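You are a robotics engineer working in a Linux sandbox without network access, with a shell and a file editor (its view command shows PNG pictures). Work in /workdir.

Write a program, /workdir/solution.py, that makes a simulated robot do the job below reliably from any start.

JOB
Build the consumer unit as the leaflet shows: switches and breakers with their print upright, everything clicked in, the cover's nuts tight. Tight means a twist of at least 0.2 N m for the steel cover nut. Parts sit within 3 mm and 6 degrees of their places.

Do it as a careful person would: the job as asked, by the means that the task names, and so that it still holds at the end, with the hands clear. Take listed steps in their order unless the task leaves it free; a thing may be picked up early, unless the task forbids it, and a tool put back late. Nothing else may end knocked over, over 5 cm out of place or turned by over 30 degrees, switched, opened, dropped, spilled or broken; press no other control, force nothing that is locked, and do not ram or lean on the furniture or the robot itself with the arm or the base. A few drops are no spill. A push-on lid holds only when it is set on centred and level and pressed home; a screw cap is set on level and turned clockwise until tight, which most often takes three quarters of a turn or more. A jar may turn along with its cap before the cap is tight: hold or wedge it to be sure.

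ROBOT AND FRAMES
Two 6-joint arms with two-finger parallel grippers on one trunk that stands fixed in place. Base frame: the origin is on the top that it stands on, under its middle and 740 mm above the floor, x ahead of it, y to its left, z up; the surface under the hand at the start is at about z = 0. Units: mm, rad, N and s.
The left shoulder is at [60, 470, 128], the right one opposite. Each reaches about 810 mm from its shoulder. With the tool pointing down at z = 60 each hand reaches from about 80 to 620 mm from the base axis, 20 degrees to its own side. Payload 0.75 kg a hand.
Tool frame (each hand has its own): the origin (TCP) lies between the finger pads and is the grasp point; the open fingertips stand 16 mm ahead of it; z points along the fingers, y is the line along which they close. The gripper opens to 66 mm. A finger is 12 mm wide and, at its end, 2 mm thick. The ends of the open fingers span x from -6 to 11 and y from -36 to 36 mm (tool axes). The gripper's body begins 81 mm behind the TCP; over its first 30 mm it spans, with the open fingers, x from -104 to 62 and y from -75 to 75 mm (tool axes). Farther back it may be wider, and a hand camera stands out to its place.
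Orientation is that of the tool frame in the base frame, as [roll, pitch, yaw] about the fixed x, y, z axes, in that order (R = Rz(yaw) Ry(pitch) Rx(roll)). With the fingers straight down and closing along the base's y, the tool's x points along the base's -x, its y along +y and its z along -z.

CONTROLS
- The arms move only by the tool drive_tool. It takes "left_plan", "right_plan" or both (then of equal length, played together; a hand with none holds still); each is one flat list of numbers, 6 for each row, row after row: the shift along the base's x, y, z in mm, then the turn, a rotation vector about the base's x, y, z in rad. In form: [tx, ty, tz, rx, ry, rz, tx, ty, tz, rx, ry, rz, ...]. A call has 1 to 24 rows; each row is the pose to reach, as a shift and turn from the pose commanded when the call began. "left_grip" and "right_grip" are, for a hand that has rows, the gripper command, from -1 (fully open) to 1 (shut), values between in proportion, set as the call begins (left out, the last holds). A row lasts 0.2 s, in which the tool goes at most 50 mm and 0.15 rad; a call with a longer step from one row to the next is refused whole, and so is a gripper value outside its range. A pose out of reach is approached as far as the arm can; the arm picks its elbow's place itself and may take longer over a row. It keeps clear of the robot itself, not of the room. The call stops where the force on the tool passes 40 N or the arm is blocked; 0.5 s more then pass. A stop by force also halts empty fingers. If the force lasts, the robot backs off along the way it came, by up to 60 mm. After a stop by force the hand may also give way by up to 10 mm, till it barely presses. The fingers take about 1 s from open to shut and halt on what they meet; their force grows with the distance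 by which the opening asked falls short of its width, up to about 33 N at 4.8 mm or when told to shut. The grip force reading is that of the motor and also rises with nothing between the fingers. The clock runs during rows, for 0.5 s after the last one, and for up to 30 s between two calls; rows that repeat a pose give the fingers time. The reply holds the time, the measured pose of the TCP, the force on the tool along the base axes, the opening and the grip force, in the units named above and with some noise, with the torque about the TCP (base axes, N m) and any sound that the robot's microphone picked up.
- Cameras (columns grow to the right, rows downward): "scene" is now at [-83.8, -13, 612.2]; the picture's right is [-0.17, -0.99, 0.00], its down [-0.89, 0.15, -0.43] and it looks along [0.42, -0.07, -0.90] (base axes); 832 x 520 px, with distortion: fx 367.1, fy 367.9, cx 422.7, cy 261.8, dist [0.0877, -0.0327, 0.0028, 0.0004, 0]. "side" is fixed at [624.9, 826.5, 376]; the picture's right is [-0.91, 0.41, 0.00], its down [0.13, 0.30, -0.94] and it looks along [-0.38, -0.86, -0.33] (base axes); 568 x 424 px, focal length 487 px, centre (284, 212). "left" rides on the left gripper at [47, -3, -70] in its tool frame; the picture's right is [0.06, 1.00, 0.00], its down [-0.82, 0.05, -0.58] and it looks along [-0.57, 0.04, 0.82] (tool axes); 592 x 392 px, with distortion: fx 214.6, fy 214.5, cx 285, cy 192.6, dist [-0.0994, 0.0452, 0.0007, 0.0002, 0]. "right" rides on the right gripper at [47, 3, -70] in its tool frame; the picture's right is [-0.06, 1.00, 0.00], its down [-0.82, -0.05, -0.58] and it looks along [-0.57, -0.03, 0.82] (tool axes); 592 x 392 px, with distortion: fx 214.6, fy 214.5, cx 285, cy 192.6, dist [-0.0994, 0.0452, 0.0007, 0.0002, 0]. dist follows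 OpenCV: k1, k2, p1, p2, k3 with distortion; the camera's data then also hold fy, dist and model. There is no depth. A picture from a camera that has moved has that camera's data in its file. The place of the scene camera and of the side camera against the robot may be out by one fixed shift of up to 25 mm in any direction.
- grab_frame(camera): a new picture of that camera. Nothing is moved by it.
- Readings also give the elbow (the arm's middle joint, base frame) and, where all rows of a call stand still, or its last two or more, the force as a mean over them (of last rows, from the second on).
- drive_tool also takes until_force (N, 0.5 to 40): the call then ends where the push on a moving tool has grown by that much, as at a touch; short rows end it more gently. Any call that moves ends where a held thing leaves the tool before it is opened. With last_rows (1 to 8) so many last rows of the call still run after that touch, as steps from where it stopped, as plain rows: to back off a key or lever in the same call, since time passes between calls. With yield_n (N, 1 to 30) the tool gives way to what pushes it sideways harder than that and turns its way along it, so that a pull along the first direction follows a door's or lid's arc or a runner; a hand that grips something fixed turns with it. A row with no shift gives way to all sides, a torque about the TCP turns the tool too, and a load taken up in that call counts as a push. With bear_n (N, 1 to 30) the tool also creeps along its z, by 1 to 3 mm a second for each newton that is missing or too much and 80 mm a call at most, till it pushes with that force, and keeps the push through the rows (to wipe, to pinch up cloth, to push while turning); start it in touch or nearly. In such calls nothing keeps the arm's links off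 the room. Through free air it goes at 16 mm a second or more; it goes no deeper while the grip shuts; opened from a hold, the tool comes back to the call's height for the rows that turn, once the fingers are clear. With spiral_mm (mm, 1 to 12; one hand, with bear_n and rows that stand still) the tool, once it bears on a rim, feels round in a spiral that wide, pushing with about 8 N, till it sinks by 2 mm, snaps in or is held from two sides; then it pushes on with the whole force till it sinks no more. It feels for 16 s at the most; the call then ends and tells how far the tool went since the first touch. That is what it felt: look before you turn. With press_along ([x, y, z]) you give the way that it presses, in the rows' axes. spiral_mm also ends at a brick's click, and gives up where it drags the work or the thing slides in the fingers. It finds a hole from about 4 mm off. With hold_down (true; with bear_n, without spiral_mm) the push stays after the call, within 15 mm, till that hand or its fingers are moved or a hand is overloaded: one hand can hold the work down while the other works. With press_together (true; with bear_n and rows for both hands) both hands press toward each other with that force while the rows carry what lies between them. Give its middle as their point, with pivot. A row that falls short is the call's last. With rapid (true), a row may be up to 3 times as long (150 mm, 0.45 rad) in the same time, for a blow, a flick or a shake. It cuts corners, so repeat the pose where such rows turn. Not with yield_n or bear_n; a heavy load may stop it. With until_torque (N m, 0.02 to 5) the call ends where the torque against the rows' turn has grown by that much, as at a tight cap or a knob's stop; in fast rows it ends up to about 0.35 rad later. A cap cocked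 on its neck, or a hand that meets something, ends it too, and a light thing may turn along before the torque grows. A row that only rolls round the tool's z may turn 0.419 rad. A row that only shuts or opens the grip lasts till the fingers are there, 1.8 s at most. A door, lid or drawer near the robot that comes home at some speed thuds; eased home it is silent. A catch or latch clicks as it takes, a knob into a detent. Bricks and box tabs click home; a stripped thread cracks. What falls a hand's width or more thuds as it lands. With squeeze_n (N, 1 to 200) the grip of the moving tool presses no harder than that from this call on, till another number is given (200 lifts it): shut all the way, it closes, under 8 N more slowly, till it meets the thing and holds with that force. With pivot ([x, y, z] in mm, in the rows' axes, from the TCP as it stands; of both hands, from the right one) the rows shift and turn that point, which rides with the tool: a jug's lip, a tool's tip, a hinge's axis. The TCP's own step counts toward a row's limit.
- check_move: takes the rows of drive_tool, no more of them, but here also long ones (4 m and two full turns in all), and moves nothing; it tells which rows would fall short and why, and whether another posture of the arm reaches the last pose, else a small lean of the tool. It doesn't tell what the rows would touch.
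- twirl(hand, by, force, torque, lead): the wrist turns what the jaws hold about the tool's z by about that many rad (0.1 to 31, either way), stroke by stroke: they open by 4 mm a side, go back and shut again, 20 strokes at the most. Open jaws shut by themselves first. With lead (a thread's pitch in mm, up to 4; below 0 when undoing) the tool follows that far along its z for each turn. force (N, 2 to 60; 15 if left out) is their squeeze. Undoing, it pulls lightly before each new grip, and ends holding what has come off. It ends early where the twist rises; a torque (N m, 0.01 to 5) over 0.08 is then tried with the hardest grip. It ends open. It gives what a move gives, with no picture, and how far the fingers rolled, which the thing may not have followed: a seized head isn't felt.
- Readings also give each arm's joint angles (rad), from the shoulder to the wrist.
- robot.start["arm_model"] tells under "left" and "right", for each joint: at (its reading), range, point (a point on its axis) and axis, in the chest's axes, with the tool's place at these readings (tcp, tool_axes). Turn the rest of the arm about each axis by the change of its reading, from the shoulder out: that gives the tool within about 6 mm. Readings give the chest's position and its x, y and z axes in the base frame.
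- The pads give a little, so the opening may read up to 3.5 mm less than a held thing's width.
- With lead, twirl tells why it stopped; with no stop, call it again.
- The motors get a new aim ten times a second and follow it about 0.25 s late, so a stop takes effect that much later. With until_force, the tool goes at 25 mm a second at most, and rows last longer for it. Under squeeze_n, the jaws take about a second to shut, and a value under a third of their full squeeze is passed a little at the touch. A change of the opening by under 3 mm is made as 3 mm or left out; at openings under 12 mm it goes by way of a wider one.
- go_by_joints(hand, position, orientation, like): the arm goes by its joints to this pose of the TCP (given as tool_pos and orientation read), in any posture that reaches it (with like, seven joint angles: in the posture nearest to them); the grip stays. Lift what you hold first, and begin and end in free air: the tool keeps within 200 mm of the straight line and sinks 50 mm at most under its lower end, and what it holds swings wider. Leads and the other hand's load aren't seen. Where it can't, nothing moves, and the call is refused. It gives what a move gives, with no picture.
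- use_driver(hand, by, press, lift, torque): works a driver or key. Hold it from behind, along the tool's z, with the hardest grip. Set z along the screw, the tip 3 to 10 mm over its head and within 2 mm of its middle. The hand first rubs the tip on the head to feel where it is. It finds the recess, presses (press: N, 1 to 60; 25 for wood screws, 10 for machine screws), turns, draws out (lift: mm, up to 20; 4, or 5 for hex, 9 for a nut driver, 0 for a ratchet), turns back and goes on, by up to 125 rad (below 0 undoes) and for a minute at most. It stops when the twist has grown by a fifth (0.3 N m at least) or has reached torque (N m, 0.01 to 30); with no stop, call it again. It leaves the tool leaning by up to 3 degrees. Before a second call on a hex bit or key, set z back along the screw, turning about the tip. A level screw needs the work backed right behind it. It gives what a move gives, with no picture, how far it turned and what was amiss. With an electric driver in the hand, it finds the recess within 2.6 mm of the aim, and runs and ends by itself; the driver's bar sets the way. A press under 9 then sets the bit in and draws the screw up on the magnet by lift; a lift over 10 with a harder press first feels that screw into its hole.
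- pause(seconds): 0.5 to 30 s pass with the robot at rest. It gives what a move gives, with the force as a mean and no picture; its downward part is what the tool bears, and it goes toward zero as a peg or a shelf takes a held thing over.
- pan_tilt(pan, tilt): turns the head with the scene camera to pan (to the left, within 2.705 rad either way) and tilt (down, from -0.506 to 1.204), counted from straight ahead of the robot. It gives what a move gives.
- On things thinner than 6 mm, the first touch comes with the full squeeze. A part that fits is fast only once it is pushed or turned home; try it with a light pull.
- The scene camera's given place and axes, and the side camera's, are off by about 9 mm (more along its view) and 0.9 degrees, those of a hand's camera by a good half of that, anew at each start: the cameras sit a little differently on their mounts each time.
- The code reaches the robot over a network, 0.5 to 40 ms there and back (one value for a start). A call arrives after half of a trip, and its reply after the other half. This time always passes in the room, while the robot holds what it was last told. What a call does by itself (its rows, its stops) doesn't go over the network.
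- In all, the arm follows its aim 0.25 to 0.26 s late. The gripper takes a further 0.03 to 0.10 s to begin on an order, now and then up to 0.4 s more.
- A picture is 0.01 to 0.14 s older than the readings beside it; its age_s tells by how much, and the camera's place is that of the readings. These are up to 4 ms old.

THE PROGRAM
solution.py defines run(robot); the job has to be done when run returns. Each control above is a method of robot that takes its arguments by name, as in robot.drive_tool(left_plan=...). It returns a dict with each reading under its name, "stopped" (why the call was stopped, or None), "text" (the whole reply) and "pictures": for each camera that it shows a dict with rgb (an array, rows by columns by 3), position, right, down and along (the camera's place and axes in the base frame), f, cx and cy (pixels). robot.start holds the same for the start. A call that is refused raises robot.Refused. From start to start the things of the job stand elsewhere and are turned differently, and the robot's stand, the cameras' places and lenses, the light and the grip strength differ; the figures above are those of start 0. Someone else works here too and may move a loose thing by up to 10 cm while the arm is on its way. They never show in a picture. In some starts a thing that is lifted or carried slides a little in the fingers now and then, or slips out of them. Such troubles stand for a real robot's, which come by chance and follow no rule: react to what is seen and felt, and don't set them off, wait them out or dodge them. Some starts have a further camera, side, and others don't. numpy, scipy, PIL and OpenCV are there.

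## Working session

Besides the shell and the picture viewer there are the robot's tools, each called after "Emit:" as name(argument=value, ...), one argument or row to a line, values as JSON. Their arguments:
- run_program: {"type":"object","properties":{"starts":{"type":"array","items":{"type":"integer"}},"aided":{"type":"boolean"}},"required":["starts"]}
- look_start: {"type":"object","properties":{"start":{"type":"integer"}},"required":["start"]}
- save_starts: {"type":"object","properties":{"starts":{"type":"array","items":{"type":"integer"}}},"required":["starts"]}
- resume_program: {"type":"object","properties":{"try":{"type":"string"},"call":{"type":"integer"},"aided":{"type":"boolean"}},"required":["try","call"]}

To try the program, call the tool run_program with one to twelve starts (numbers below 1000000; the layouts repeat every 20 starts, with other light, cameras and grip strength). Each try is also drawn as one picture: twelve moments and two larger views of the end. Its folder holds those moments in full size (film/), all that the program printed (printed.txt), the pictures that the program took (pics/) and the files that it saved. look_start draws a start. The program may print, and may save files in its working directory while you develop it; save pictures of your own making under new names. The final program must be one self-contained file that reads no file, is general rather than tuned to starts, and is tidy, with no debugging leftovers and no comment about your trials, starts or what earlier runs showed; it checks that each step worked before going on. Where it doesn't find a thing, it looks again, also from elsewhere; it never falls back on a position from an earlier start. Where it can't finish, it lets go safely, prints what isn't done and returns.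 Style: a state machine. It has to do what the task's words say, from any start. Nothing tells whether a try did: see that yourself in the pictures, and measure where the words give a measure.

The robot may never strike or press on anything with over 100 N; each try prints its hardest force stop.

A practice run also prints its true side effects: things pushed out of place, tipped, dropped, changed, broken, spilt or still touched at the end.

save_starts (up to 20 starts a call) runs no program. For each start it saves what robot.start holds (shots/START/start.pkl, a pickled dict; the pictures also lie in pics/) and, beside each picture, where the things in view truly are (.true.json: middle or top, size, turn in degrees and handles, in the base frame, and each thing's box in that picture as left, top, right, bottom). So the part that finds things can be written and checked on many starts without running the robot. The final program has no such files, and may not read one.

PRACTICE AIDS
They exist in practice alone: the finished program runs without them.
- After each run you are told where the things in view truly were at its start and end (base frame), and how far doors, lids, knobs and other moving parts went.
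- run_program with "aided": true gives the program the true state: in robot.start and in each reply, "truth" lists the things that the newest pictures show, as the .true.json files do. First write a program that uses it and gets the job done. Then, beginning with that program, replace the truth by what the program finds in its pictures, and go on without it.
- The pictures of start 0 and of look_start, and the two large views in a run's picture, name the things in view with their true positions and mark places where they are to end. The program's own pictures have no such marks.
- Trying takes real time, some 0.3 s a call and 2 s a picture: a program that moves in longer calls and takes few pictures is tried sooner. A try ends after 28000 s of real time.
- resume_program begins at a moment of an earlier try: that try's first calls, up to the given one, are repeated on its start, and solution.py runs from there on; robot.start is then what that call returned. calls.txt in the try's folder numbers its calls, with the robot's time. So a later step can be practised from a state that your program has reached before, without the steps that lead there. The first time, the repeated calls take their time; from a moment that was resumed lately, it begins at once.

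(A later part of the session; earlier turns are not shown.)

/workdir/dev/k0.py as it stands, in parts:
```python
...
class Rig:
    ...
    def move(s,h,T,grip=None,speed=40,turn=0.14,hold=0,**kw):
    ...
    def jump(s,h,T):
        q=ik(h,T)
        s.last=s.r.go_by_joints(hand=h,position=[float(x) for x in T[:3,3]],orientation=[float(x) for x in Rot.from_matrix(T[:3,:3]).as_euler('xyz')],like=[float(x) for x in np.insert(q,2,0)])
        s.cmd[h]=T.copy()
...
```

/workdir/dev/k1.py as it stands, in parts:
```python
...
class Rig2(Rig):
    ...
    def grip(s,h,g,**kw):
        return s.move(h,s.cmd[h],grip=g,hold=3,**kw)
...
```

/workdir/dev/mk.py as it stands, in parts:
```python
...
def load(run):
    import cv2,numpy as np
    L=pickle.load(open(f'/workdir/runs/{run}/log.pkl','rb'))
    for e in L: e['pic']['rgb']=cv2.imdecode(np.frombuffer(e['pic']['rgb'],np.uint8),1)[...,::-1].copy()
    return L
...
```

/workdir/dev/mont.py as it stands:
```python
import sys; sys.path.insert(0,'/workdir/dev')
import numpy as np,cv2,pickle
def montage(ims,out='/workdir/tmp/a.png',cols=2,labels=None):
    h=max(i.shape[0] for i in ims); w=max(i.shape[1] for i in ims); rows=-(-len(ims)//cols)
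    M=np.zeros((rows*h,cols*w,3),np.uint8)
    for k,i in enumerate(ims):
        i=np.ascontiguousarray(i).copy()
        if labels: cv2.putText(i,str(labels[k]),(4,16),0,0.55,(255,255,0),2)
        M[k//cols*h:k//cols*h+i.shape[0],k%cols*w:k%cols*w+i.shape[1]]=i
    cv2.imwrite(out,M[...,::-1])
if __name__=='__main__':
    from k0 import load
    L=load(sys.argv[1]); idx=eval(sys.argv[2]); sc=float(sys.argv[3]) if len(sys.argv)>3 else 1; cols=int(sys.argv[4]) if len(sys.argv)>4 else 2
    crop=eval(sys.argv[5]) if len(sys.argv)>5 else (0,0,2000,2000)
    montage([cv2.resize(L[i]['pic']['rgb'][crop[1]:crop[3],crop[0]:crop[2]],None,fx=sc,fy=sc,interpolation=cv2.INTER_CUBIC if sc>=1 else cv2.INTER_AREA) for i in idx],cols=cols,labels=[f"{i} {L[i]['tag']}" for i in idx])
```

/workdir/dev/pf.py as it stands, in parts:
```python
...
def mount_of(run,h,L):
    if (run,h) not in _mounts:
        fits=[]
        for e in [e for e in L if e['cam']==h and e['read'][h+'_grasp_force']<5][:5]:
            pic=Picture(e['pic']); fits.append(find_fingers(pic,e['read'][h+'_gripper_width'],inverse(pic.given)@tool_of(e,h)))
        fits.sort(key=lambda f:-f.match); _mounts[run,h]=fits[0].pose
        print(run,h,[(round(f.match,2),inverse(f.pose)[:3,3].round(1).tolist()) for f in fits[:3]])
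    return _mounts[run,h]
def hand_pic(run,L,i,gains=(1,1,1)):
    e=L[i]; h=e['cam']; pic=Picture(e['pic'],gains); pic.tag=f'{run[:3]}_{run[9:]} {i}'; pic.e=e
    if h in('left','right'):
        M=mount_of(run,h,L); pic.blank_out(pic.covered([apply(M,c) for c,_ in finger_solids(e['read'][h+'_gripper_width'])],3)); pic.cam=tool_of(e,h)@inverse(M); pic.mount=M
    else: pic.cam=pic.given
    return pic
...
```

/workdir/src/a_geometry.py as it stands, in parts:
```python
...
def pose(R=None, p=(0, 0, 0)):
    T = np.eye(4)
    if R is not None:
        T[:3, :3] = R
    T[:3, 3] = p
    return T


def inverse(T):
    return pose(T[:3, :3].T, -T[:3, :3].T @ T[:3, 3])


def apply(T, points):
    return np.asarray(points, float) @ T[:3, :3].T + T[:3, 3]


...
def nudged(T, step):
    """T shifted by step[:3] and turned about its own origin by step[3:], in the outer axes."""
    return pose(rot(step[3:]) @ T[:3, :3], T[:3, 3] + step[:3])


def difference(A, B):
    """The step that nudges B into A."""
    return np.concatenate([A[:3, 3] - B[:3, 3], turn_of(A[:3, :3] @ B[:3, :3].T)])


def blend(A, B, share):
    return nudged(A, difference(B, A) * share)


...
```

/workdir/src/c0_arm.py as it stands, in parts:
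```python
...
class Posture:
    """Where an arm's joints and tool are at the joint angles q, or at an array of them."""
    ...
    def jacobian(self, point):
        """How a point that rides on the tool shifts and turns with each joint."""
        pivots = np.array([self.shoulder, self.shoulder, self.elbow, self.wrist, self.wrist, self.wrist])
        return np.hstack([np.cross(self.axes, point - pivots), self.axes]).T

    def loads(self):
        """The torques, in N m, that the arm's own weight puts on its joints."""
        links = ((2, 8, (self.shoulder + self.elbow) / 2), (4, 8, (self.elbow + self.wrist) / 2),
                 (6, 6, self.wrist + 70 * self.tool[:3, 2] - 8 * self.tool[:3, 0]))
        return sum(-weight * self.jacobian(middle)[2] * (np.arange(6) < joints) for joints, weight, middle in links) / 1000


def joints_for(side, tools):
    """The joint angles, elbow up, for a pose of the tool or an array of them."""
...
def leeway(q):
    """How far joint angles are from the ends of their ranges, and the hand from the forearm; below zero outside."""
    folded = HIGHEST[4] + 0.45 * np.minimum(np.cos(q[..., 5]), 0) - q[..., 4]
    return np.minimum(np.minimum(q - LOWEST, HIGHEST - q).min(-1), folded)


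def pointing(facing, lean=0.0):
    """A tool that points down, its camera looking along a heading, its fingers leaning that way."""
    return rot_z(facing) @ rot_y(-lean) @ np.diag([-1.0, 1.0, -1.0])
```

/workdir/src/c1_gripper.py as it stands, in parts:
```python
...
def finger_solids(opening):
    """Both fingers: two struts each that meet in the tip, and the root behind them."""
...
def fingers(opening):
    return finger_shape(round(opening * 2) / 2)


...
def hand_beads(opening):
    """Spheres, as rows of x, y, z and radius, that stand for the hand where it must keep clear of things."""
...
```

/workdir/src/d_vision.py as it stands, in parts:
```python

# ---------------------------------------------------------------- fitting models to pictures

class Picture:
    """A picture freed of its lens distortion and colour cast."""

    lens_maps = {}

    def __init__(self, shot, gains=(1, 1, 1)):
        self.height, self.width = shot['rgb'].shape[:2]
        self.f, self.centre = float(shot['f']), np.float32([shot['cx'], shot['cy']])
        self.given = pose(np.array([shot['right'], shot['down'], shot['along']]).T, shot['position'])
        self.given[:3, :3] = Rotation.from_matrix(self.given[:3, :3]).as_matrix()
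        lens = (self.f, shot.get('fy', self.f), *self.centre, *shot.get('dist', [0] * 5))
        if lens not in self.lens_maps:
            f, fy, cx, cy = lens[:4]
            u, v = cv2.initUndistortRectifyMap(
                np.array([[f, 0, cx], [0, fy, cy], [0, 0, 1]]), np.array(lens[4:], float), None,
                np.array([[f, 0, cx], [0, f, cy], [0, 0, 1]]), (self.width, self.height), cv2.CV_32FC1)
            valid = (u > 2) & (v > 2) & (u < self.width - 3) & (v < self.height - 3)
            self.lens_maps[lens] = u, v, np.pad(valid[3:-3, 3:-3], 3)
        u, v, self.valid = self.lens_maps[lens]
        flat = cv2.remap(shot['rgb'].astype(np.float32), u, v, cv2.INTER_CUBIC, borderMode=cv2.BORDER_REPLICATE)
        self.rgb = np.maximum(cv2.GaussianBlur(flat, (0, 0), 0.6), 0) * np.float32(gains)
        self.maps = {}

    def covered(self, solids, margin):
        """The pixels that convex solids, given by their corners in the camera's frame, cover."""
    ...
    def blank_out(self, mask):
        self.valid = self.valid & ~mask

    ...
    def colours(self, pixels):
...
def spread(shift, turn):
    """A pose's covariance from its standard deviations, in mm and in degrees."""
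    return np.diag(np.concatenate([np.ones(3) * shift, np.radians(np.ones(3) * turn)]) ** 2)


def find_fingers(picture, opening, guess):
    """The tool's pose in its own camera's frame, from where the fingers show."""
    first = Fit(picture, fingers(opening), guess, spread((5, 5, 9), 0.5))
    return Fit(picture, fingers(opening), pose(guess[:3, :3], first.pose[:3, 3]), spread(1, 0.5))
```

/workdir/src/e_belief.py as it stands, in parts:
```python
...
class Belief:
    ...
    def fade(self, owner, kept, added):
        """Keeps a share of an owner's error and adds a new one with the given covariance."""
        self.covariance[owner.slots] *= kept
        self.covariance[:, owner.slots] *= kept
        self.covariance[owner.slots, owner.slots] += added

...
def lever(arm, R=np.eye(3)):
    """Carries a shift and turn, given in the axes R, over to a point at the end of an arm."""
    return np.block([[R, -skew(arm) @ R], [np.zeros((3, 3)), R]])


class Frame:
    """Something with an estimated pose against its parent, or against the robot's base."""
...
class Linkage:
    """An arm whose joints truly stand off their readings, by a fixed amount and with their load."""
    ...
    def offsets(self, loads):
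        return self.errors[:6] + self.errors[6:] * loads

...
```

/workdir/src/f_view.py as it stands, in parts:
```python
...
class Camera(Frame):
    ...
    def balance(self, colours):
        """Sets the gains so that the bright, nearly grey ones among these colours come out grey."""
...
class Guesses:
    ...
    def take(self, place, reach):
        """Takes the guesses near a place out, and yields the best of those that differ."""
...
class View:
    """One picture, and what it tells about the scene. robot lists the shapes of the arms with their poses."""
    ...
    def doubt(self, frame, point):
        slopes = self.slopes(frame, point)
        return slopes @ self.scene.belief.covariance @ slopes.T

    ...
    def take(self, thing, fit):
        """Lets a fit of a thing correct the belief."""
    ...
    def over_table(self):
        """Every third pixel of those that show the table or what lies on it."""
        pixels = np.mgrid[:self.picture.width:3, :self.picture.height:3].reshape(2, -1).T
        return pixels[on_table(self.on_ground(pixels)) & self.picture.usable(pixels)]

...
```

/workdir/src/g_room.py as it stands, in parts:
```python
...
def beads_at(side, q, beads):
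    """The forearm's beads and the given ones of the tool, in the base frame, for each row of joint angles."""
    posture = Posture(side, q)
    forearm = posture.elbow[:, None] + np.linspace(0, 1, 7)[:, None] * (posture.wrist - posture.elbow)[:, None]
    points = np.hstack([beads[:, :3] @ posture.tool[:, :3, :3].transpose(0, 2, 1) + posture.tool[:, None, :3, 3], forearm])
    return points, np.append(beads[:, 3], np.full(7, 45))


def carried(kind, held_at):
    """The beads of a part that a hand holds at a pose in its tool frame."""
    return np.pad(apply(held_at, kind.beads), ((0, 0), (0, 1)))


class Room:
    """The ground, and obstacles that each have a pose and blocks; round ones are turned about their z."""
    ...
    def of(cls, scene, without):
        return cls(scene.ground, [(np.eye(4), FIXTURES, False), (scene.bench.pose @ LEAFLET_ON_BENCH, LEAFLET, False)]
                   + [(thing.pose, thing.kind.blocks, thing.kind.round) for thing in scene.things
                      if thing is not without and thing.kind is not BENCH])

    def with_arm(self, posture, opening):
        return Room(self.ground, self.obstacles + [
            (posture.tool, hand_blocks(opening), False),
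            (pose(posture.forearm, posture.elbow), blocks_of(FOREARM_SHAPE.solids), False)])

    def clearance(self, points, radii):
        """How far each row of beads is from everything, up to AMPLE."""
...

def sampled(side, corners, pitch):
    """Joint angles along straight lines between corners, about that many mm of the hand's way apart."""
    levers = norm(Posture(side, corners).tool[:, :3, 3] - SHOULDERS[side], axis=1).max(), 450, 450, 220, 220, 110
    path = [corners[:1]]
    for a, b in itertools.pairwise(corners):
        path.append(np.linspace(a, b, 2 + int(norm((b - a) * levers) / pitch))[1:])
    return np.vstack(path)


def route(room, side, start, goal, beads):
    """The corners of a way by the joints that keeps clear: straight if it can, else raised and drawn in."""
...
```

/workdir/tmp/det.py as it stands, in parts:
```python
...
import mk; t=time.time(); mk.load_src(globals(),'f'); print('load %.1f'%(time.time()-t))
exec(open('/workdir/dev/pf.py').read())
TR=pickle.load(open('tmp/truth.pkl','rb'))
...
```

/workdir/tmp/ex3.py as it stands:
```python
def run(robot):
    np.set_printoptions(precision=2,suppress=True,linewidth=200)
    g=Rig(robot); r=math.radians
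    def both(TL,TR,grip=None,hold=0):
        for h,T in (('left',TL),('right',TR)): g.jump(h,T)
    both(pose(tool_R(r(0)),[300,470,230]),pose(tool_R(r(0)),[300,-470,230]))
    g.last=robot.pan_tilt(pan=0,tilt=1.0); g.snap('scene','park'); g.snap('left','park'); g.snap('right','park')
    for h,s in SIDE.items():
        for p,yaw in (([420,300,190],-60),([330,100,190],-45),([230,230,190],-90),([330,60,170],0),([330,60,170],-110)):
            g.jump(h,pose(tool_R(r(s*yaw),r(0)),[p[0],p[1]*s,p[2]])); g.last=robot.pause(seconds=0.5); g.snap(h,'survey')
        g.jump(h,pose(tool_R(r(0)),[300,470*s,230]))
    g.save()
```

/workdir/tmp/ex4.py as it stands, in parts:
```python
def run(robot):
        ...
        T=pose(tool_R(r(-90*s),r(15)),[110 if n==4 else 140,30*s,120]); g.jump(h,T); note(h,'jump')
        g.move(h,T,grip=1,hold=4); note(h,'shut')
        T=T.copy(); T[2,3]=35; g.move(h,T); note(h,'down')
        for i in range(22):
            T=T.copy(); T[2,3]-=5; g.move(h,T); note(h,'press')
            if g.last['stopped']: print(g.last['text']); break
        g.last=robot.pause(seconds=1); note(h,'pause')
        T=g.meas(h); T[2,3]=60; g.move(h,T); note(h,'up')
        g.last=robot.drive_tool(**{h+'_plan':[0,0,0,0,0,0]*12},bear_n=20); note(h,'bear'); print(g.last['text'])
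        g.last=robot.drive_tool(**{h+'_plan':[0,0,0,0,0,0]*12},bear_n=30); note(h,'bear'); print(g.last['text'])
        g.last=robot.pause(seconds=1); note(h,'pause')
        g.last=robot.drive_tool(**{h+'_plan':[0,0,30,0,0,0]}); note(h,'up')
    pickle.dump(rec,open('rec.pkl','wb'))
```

```bash
cd /workdir; cat > src/i_arm.py <<'E'


# ---------------------------------------------------------------- driving the arms

STIFFNESS = np.array([43, 265, 227, 78, 37, 10.4])
RUB, RUB_PER_LOAD = np.array([4.5, 3.5, 2.5, 5, 3.7, 6.7]) / 1000, np.array([0, 1.5, 2.2, 0, 0, 0]) / 1000
AIM_NOISE = 0.0025
WOBBLE = spread(1.2, 0.35)
SUBSETS = np.array(list(itertools.product((0, 1), repeat=6)))


class Setback(Exception):
    """Something did not go as it should."""


class Lag:
    """How far an arm's joints trail their aims, by their load and by friction; learnt as they move."""

    def __init__(self):
        self.gains = np.tile([0.0, 1.0, 1.0], (6, 1))
        self.doubt = np.tile(np.diag([0.002, 0.2, 0.3]) ** 2, (6, 1, 1))

    @staticmethod
    def terms(loads, way):
        return np.column_stack([np.ones(6), -0.75 * loads / STIFFNESS, (RUB + RUB_PER_LOAD * np.abs(loads)) * way])

    def at(self, loads, way):
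        return (self.terms(loads, way) * self.gains).sum(1)

    def learn(self, loads, way, lag):
        terms, surprise = self.terms(loads, way), np.clip(lag - self.at(loads, way), -0.01, 0.01)
        for j in np.flatnonzero(np.abs(way) > 0.9):
            self.doubt[j] += np.diag([0.0003, 0.005, 0.02]) ** 2
            across = self.doubt[j] @ terms[j]
            gain = across / (terms[j] @ across + AIM_NOISE ** 2)
            self.gains[j] += gain * surprise[j]
            self.doubt[j] -= np.outer(gain, across)


class Arm:
    """An arm with its gripper and camera. Its joint angles q are those that give the tool's true pose."""

    def __init__(self, rig, side):
        belief, start = rig.scene.belief, rig.robot.start
        self.rig, self.side, self.lag = rig, side, Lag()
        self.held = self.grip = self.commanded = None
        self.linkage = Linkage(belief, side)
        self.wobble = Frame(belief, np.eye(4), WOBBLE, self.linkage)
        self.tool = Frame(belief, np.eye(4), spread(1.2, 0.35), self.wobble)
        self.read(start)
        self.mount = inverse(self.reading) @ camera_pose(start['pictures'][side])
        into = lever(np.zeros(3), self.mount[:3, :3])
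        self.camera = Camera(belief, side, self.mount, into @ spread((5, 5, 9), 0.5) @ into.T, self.tool)
        self.home = joints_for(side, pose(pointing(0), SHOULDERS[side] * (5, 1, 1.8)))

    @property
    def q(self):
        return joints_for(self.side, self.tool.pose)

    def read(self, reply):
        self.opening, self.force = reply[f'{self.side}_gripper_width'], np.array(reply[f'{self.side}_force'])
        self.locate(pose(Rotation.from_euler('xyz', reply[f'{self.side}_orientation']).as_matrix(),
                         reply[f'{self.side}_tool_pos']))

    def locate(self, reading):
        q = joints_for(self.side, reading)
        moved, self.reading = norm(q - self.linkage.q), reading
        self.linkage.read(q)
        if moved > 0.005:
            kept = math.exp(-moved / 2)
            self.wobble.local = blend(np.eye(4), self.wobble.local, kept)
            self.wobble.belief.fade(self.wobble, kept, WOBBLE * (1 - kept ** 2) + spread(0.15, 0.05))

    def beads(self):
        hand = hand_beads(round(self.opening))
        return np.vstack([hand, carried(self.held.kind, self.held.local)]) if self.held else hand

    def shapes(self):
        posture = self.linkage.posture
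        return [(HAND_SHAPE, self.tool.pose), (fingers(self.opening), self.tool.pose),
                (FOREARM_SHAPE, pose(posture.forearm, posture.elbow))]

    def actual_grip(self):
        """The grip as the part truly sits in the fingers; it won't do for seating if the part has slid far."""
        tool = inverse(self.held.local)
        slid = norm(apply(tool, TIP) - apply(self.grip.tool, TIP)) > 9 or tool[2, 2] > -0.62
        return Grip(tool, self.grip.width, np.inf if slid else self.grip.seating)

    def send(self, poses, **options):
        """Commands the tool's readings through poses, a row each, and tells why it stopped short if it did."""
        rows, last = [], self.commanded
        for T in poses:
            step = difference(T, last)
            count = math.ceil(max(norm(step[:3]) / 49, norm(step[3:]) / 0.145, 0.5))
            rows, last = rows + [nudged(last, step * (i + 1) / count) for i in range(count)], T
        while rows:
            plan = [difference(T, self.commanded) for T in rows[:24]]
            plan = list(itertools.takewhile(lambda row: norm(row[3:]) < 2.3, plan))
            reply = self.rig.call('drive_tool', **{f'{self.side}_plan': np.ravel(plan).tolist()}, **options)
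            if reply['stopped']:
                self.commanded = self.reading
                return reply['stopped']
            self.commanded, rows = rows[len(plan) - 1], rows[len(plan):]
        return None

    def drive(self, readings, ways, free=True):
        """Drives the joints through readings, aiming past them by their lag."""
        aims = [q + self.lag.at(Posture(self.side, q).loads(), way) for q, way in zip(readings, ways)]
        if stopped := self.send(Posture(self.side, aims + aims[-1:]).tool):
            raise Setback(f'the {self.side} arm stopped: {stopped}')
        if free:
            self.lag.learn(self.linkage.loads, ways[-1], aims[-1] - self.linkage.q)

    def readings_for(self, tools):
        q = joints_for(self.side, tools @ inverse(self.wobble.local @ self.tool.local))
        return q - [self.linkage.offsets(Posture(self.side, row).loads()) for row in q]

    def jump(self, q):
        """Goes straight to joint readings, which also settles what the arm was last told."""
        T, sign = Posture(self.side, q).tool, -np.sign(SHOULDERS[self.side][1])
        self.rig.call('go_by_joints', hand=self.side, position=T[:3, 3].tolist(),
                      orientation=Rotation.from_matrix(T[:3, :3]).as_euler('xyz').tolist(),
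                      like=np.insert(q * (sign, 1, 1, sign, 1, sign), 2, 0).tolist())
        self.commanded = T

    def follow(self, path, pace, free=True):
        """Follows joint angles at a pace in mm a row, given for each of them, easing in and out."""
        lengths = norm(np.diff(path, axis=0) * levers(self.side, path), axis=1)
        time = np.append(0, np.cumsum(lengths / np.broadcast_to(pace, len(path))[1:] + 1e-6))
        shares = np.cumsum([0.5] + [1] * max(0, math.ceil(time[-1] - 1.12)) + [0.5, 0.12])
        rows = np.column_stack([np.interp(shares / shares[-1] * time[-1], time, q) for q in path.T])
        readings = self.readings_for(Posture(self.side, rows).tool)
        steps = np.diff([self.linkage.q, *readings], axis=0)
        steps[-1] += steps[-2]
        self.drive(readings, np.clip(steps / 0.002, -1, 1), free)

    def glide(self, goals, pace=12, free=True):
        """Moves the tool along straight lines to one pose after another."""
        line = [self.tool.pose]
        for goal in goals:
            line += [blend(line[-1], goal, share) for share in np.linspace(0, 1, 9)[1:]]
        path = joints_for(self.side, np.array(line))
        if leeway(path).min() < -0.15:
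            raise Setback(f'the {self.side} arm can not go there')
        self.follow(path, pace, free)

    def align(self, frame, goal, tolerance, tries=6):
        """Nudges a frame that rides on the tool to a pose, by the fewest joints that will do."""
        weights = lever(np.zeros(3), goal[:3, :3].T) / np.sqrt(np.diag(tolerance))[:, None]
        for _ in range(tries):
            error = weights @ difference(goal, frame.pose)
            if np.abs(error).max() < 1:
                break
            slopes = weights @ self.linkage.posture.jacobian(frame.pose[:3, 3]) * SUBSETS[1:, None]
            steps = np.linalg.solve(slopes.transpose(0, 2, 1) @ slopes + 100 * np.eye(6), (error @ slopes)[..., None])
            left = ((error - (slopes @ steps)[..., 0]) ** 2).sum(1) + (slopes ** 2).sum((1, 2)) * AIM_NOISE ** 2 / 2
            step = steps[left.argmin(), :, 0]
            self.drive([self.linkage.q + step], [np.sign(step)])
        return np.abs(weights @ difference(goal, frame.pose)).max()

    def bear(self, readings, point, force):
        """Aims the joints, at the readings where they stand, so that they push with a force at a point."""
        torques = force @ self.linkage.posture.jacobian(point)[:3] / 1000
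        aims = readings + torques / STIFFNESS + self.lag.at(self.linkage.loads, 0.5 * np.tanh(torques / 0.3))
        return self.send([blend(self.commanded, Posture(self.side, aims).tool, share) for share in (0.5, 1, 1)])

    def jaws(self, opening):
        self.send([self.commanded], **{f'{self.side}_grip': 1 - 2 * min(opening, OPEN) / OPEN})


class Rig:
    """The robot's controls, with what they tell kept up to date."""

    def __init__(self, robot, scene):
        self.robot, self.scene, self.heard = robot, scene, []
        self.arms = [Arm(self, side) for side in SHOULDERS]
        self.head = Camera(scene.belief, 'scene', np.eye(4), spread(16, 1))

    def call(self, control, **arguments):
        try:
            reply = getattr(self.robot, control)(**arguments)
        except self.robot.Refused as refusal:
            raise Setback(f'{control} was refused: {refusal}')
        for arm in self.arms:
            arm.read(reply)
        self.heard += [line for line in reply['text'].splitlines() if line.startswith('heard:')]
        return reply

    def other(self, arm):
        return self.arms[arm is self.arms[0]]

    def room(self, arm, without=None):
        """What an arm has to keep clear of."""
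        other = self.other(arm)
        return Room.of(self.scene, without or arm.held).with_arm(Posture(other.side, other.q), other.opening)

    def travel(self, arm, goal):
        """Takes an arm to joint angles by a way that keeps clear, after the other arm has made room."""
        other = self.other(arm)
        if not other.held and goal is not arm.home and norm(other.q - other.home) > 0.2:
            self.travel(other, other.home)
        room, beads = self.room(arm), arm.beads()
        corners = route(room, arm.side, arm.q, goal, beads)
        if corners is None:
            raise Setback(f'the {arm.side} arm finds no clear way')
        path = sampled(arm.side, corners, 14)
        arm.follow(path, np.clip(2 * room.clearance(*beads_at(arm.side, path, beads)) - 5, 12, 55))

    def shoot(self, camera):
        return self.robot.grab_frame(camera=camera.name)['pictures'][camera.name]

    def overview(self, pan, tilt):
        """A view from the head, turned that way."""
        self.call('pan_tilt', pan=pan, tilt=tilt)
        shot, robot = self.shoot(self.head), [shape for arm in self.arms for shape in arm.shapes()]
        self.head.put(camera_pose(shot), spread(16, 1))
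        view = View(self.scene, self.head, shot, robot)
        self.head.balance(view.picture.colours(view.over_table()))
        return View(self.scene, self.head, shot, robot)

    def look(self, arm, calibrate=False):
        """A view from a hand; to calibrate is to find its fingers and its colour cast in it first."""
        shot, robot = self.shoot(arm.camera), self.other(arm).shapes()
        arm.locate(camera_pose(shot) @ inverse(arm.mount))
        view = View(self.scene, arm.camera, shot, robot)
        if calibrate:
            fit = find_fingers(view.picture, arm.opening, inverse(arm.camera.local))
            if fit.match > 0.6:
                view.take(arm.tool, fit)
            arm.camera.balance(view.picture.colours(view.over_table()))
            view = View(self.scene, arm.camera, shot, robot)
        into = inverse(arm.camera.local)
        view.picture.blank_out(view.picture.covered([apply(into, c) for c, _ in finger_solids(arm.opening)], 3))
        return view
E
python3 - <<'E'
import re
def sub(f,a,b):
    s=open(f).read(); assert a in s,(f,a); open(f,'w').write(s.replace(a,b))
sub('src/d_vision.py','''class Picture:
    """A picture''','''def camera_pose(shot):
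    axes = np.column_stack([shot['right'], shot['down'], shot['along']])
    return pose(Rotation.from_matrix(axes).as_matrix(), shot['position'])


class Picture:
    """A picture''')
sub('src/d_vision.py','''        self.given = pose(np.array([shot['right'], shot['down'], shot['along']]).T, shot['position'])
        self.given[:3, :3] = Rotation.from_matrix(self.given[:3, :3]).as_matrix()
''','')
sub('src/g_room.py','''def sampled(side, corners, pitch):
    """Joint angles along straight lines between corners, about that many mm of the hand's way apart."""
    levers = norm(Posture(side, corners).tool[:, :3, 3] - SHOULDERS[side], axis=1).max(), 450, 450, 220, 220, 110
    path = [corners[:1]]
    for a, b in itertools.pairwise(corners):
        path.append(np.linspace(a, b, 2 + int(norm((b - a) * levers) / pitch))[1:])
    return np.vstack(path)
''','''def levers(side, path):
    """About how far the hand goes for each rad of each joint."""
    return np.array([norm(Posture(side, path).tool[:, :3, 3] - SHOULDERS[side], axis=1).max(), 450, 450, 250, 250, 250])


def sampled(side, corners, pitch):
    """Joint angles along straight lines between corners, about that many mm of the hand's way apart."""
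    path, scale = [corners[:1]], levers(side, corners)
    for a, b in itertools.pairwise(corners):
        path.append(np.linspace(a, b, 2 + int(norm((b - a) * scale) / pitch))[1:])
    return np.vstack(path)
''')
sub('src/g_room.py','''            rest = room.clearance(*beads_at(side, path, carried(kind, inverse(tool) @ at))) if laden \\
                else Room(room.ground, [(at, kind.blocks, kind.round)]).clearance(*hand)
            end = np.minimum(np.minimum(gaps, rest), 18).argmax()
''','''            load = beads_at(side, path, carried(kind, inverse(tool) @ at)) if laden else hand
            rest = (room if laden else Room(room.ground, [(at, kind.blocks, kind.round)])).clearance(*load)
            end = (np.minimum(np.minimum(gaps, rest), 20) + 0.1 * np.minimum(load[0][..., 2].min(1), 90)).argmax()
''')
sub('dev/pf.py','pic=Picture(e[\'pic\']); fits','pic=Picture(e[\'pic\']); pic.given=camera_pose(e[\'pic\']); fits')
sub('dev/pf.py','pic.tag=f','pic.given=camera_pose(e[\'pic\']); pic.tag=f')
E
```

```text
(no output)
```

```bash
cd /workdir; ls runs/009_start5 runs/009_start5/pics | head -40; head -12 runs/009_start5/calls.txt; df -h . | tail -1; free -m; export OMP_NUM_THREADS=1; timeout 100 python3 - <<'E'
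import sys,glob,cv2,numpy as np; sys.path.insert(0,'dev')
import mk
L=mk.load('009_start5'); f=sorted(glob.glob('runs/009_start5/pics/*.png')); print(len(L),len(f))
for x in f[:8]:
    im=cv2.imread(x)[...,::-1]
    print(x,[i for i,e in enumerate(L) if e['pic']['rgb'].shape==im.shape and (e['pic']['rgb']==im).all()])
print(L[3]['truth'][:2] if L[3]['truth'] else None)
import pickle; print(pickle.load(open('tmp/truth.pkl','rb'))[0][:3])
E
```

```text
runs/009_start5:
calls.txt
film
film.png
log.pkl
out.txt
pics
printed.txt
rec.pkl
solution.py

runs/009_start5/pics:
000_left.json
000_left.png
000_right.json
000_right.png
000_scene.json
000_scene.png
000_side.json
000_side.png
004_scene.json
004_scene.png
006_left.json
006_left.png
008_left.json
008_left.png
011_left.json
011_left.png
013_left.json
013_left.png
016_left.json
016_left.png
018_left.json
018_left.png
020_left.json
020_left.png
023_left.json
023_left.png
025_left.json
025_left.png
1 1.8 s go_by_joints
2 3.5 s go_by_joints
3 4.7 s pan_tilt
4 4.7 s grab_frame
5 7.1 s drive_tool
6 7.1 s grab_frame
7 8.9 s drive_tool
8 8.9 s grab_frame
9 12.3 s drive_tool
10 12.3 s grab_frame
11 16.9 s drive_tool
12 16.9 s grab_frame
/dev/vda        252G  2.0G   80G   3% /
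               total        used        free      shared  buff/cache   available
Mem:            3984         344        3568          13         292        3640
Swap:              0           0           0
57 61
runs/009_start5/pics/000_left.png []
runs/009_start5/pics/000_right.png []
runs/009_start5/pics/000_scene.png []
runs/009_start5/pics/000_side.png []
runs/009_start5/pics/004_scene.png [0]
runs/009_start5/pics/006_left.png [1]
runs/009_start5/pics/008_left.png [2]
runs/009_start5/pics/011_left.png [3]
[{'name': 'consumer unit base', 'centre': [390.0, -67.0, 52.0], 'size': [280.0, 160.0, 85.0], 'yaw': -88.0, 'tilt': 0, 'foot_top_z': [9.0, 94.0]}, {'name': 'orange busbar', 'centre': [243.0, 130.0, 16.0], 'size': [124.0, 12.0, 14.0], 'yaw': 91.0, 'tilt': 0, 'foot_top_z': [9.0, 23.0]}]
[{'name': 'black trip switch', 'centre': [531.0, 280.0, 27.0], 'yaw': 68.0, 'tilt': 90.0, 'z': [9.0, 44.0]}, {'name': 'blue breaker', 'centre': [310.0, 354.0, 46.0], 'yaw': -89.0, 'tilt': 0.0, 'z': [9.0, 83.0]}, {'name': 'blue breaker', 'centre': [313.0, 204.0, 46.0], 'yaw': -89.0, 'tilt': 0.0, 'z': [9.0, 83.0]}]
```

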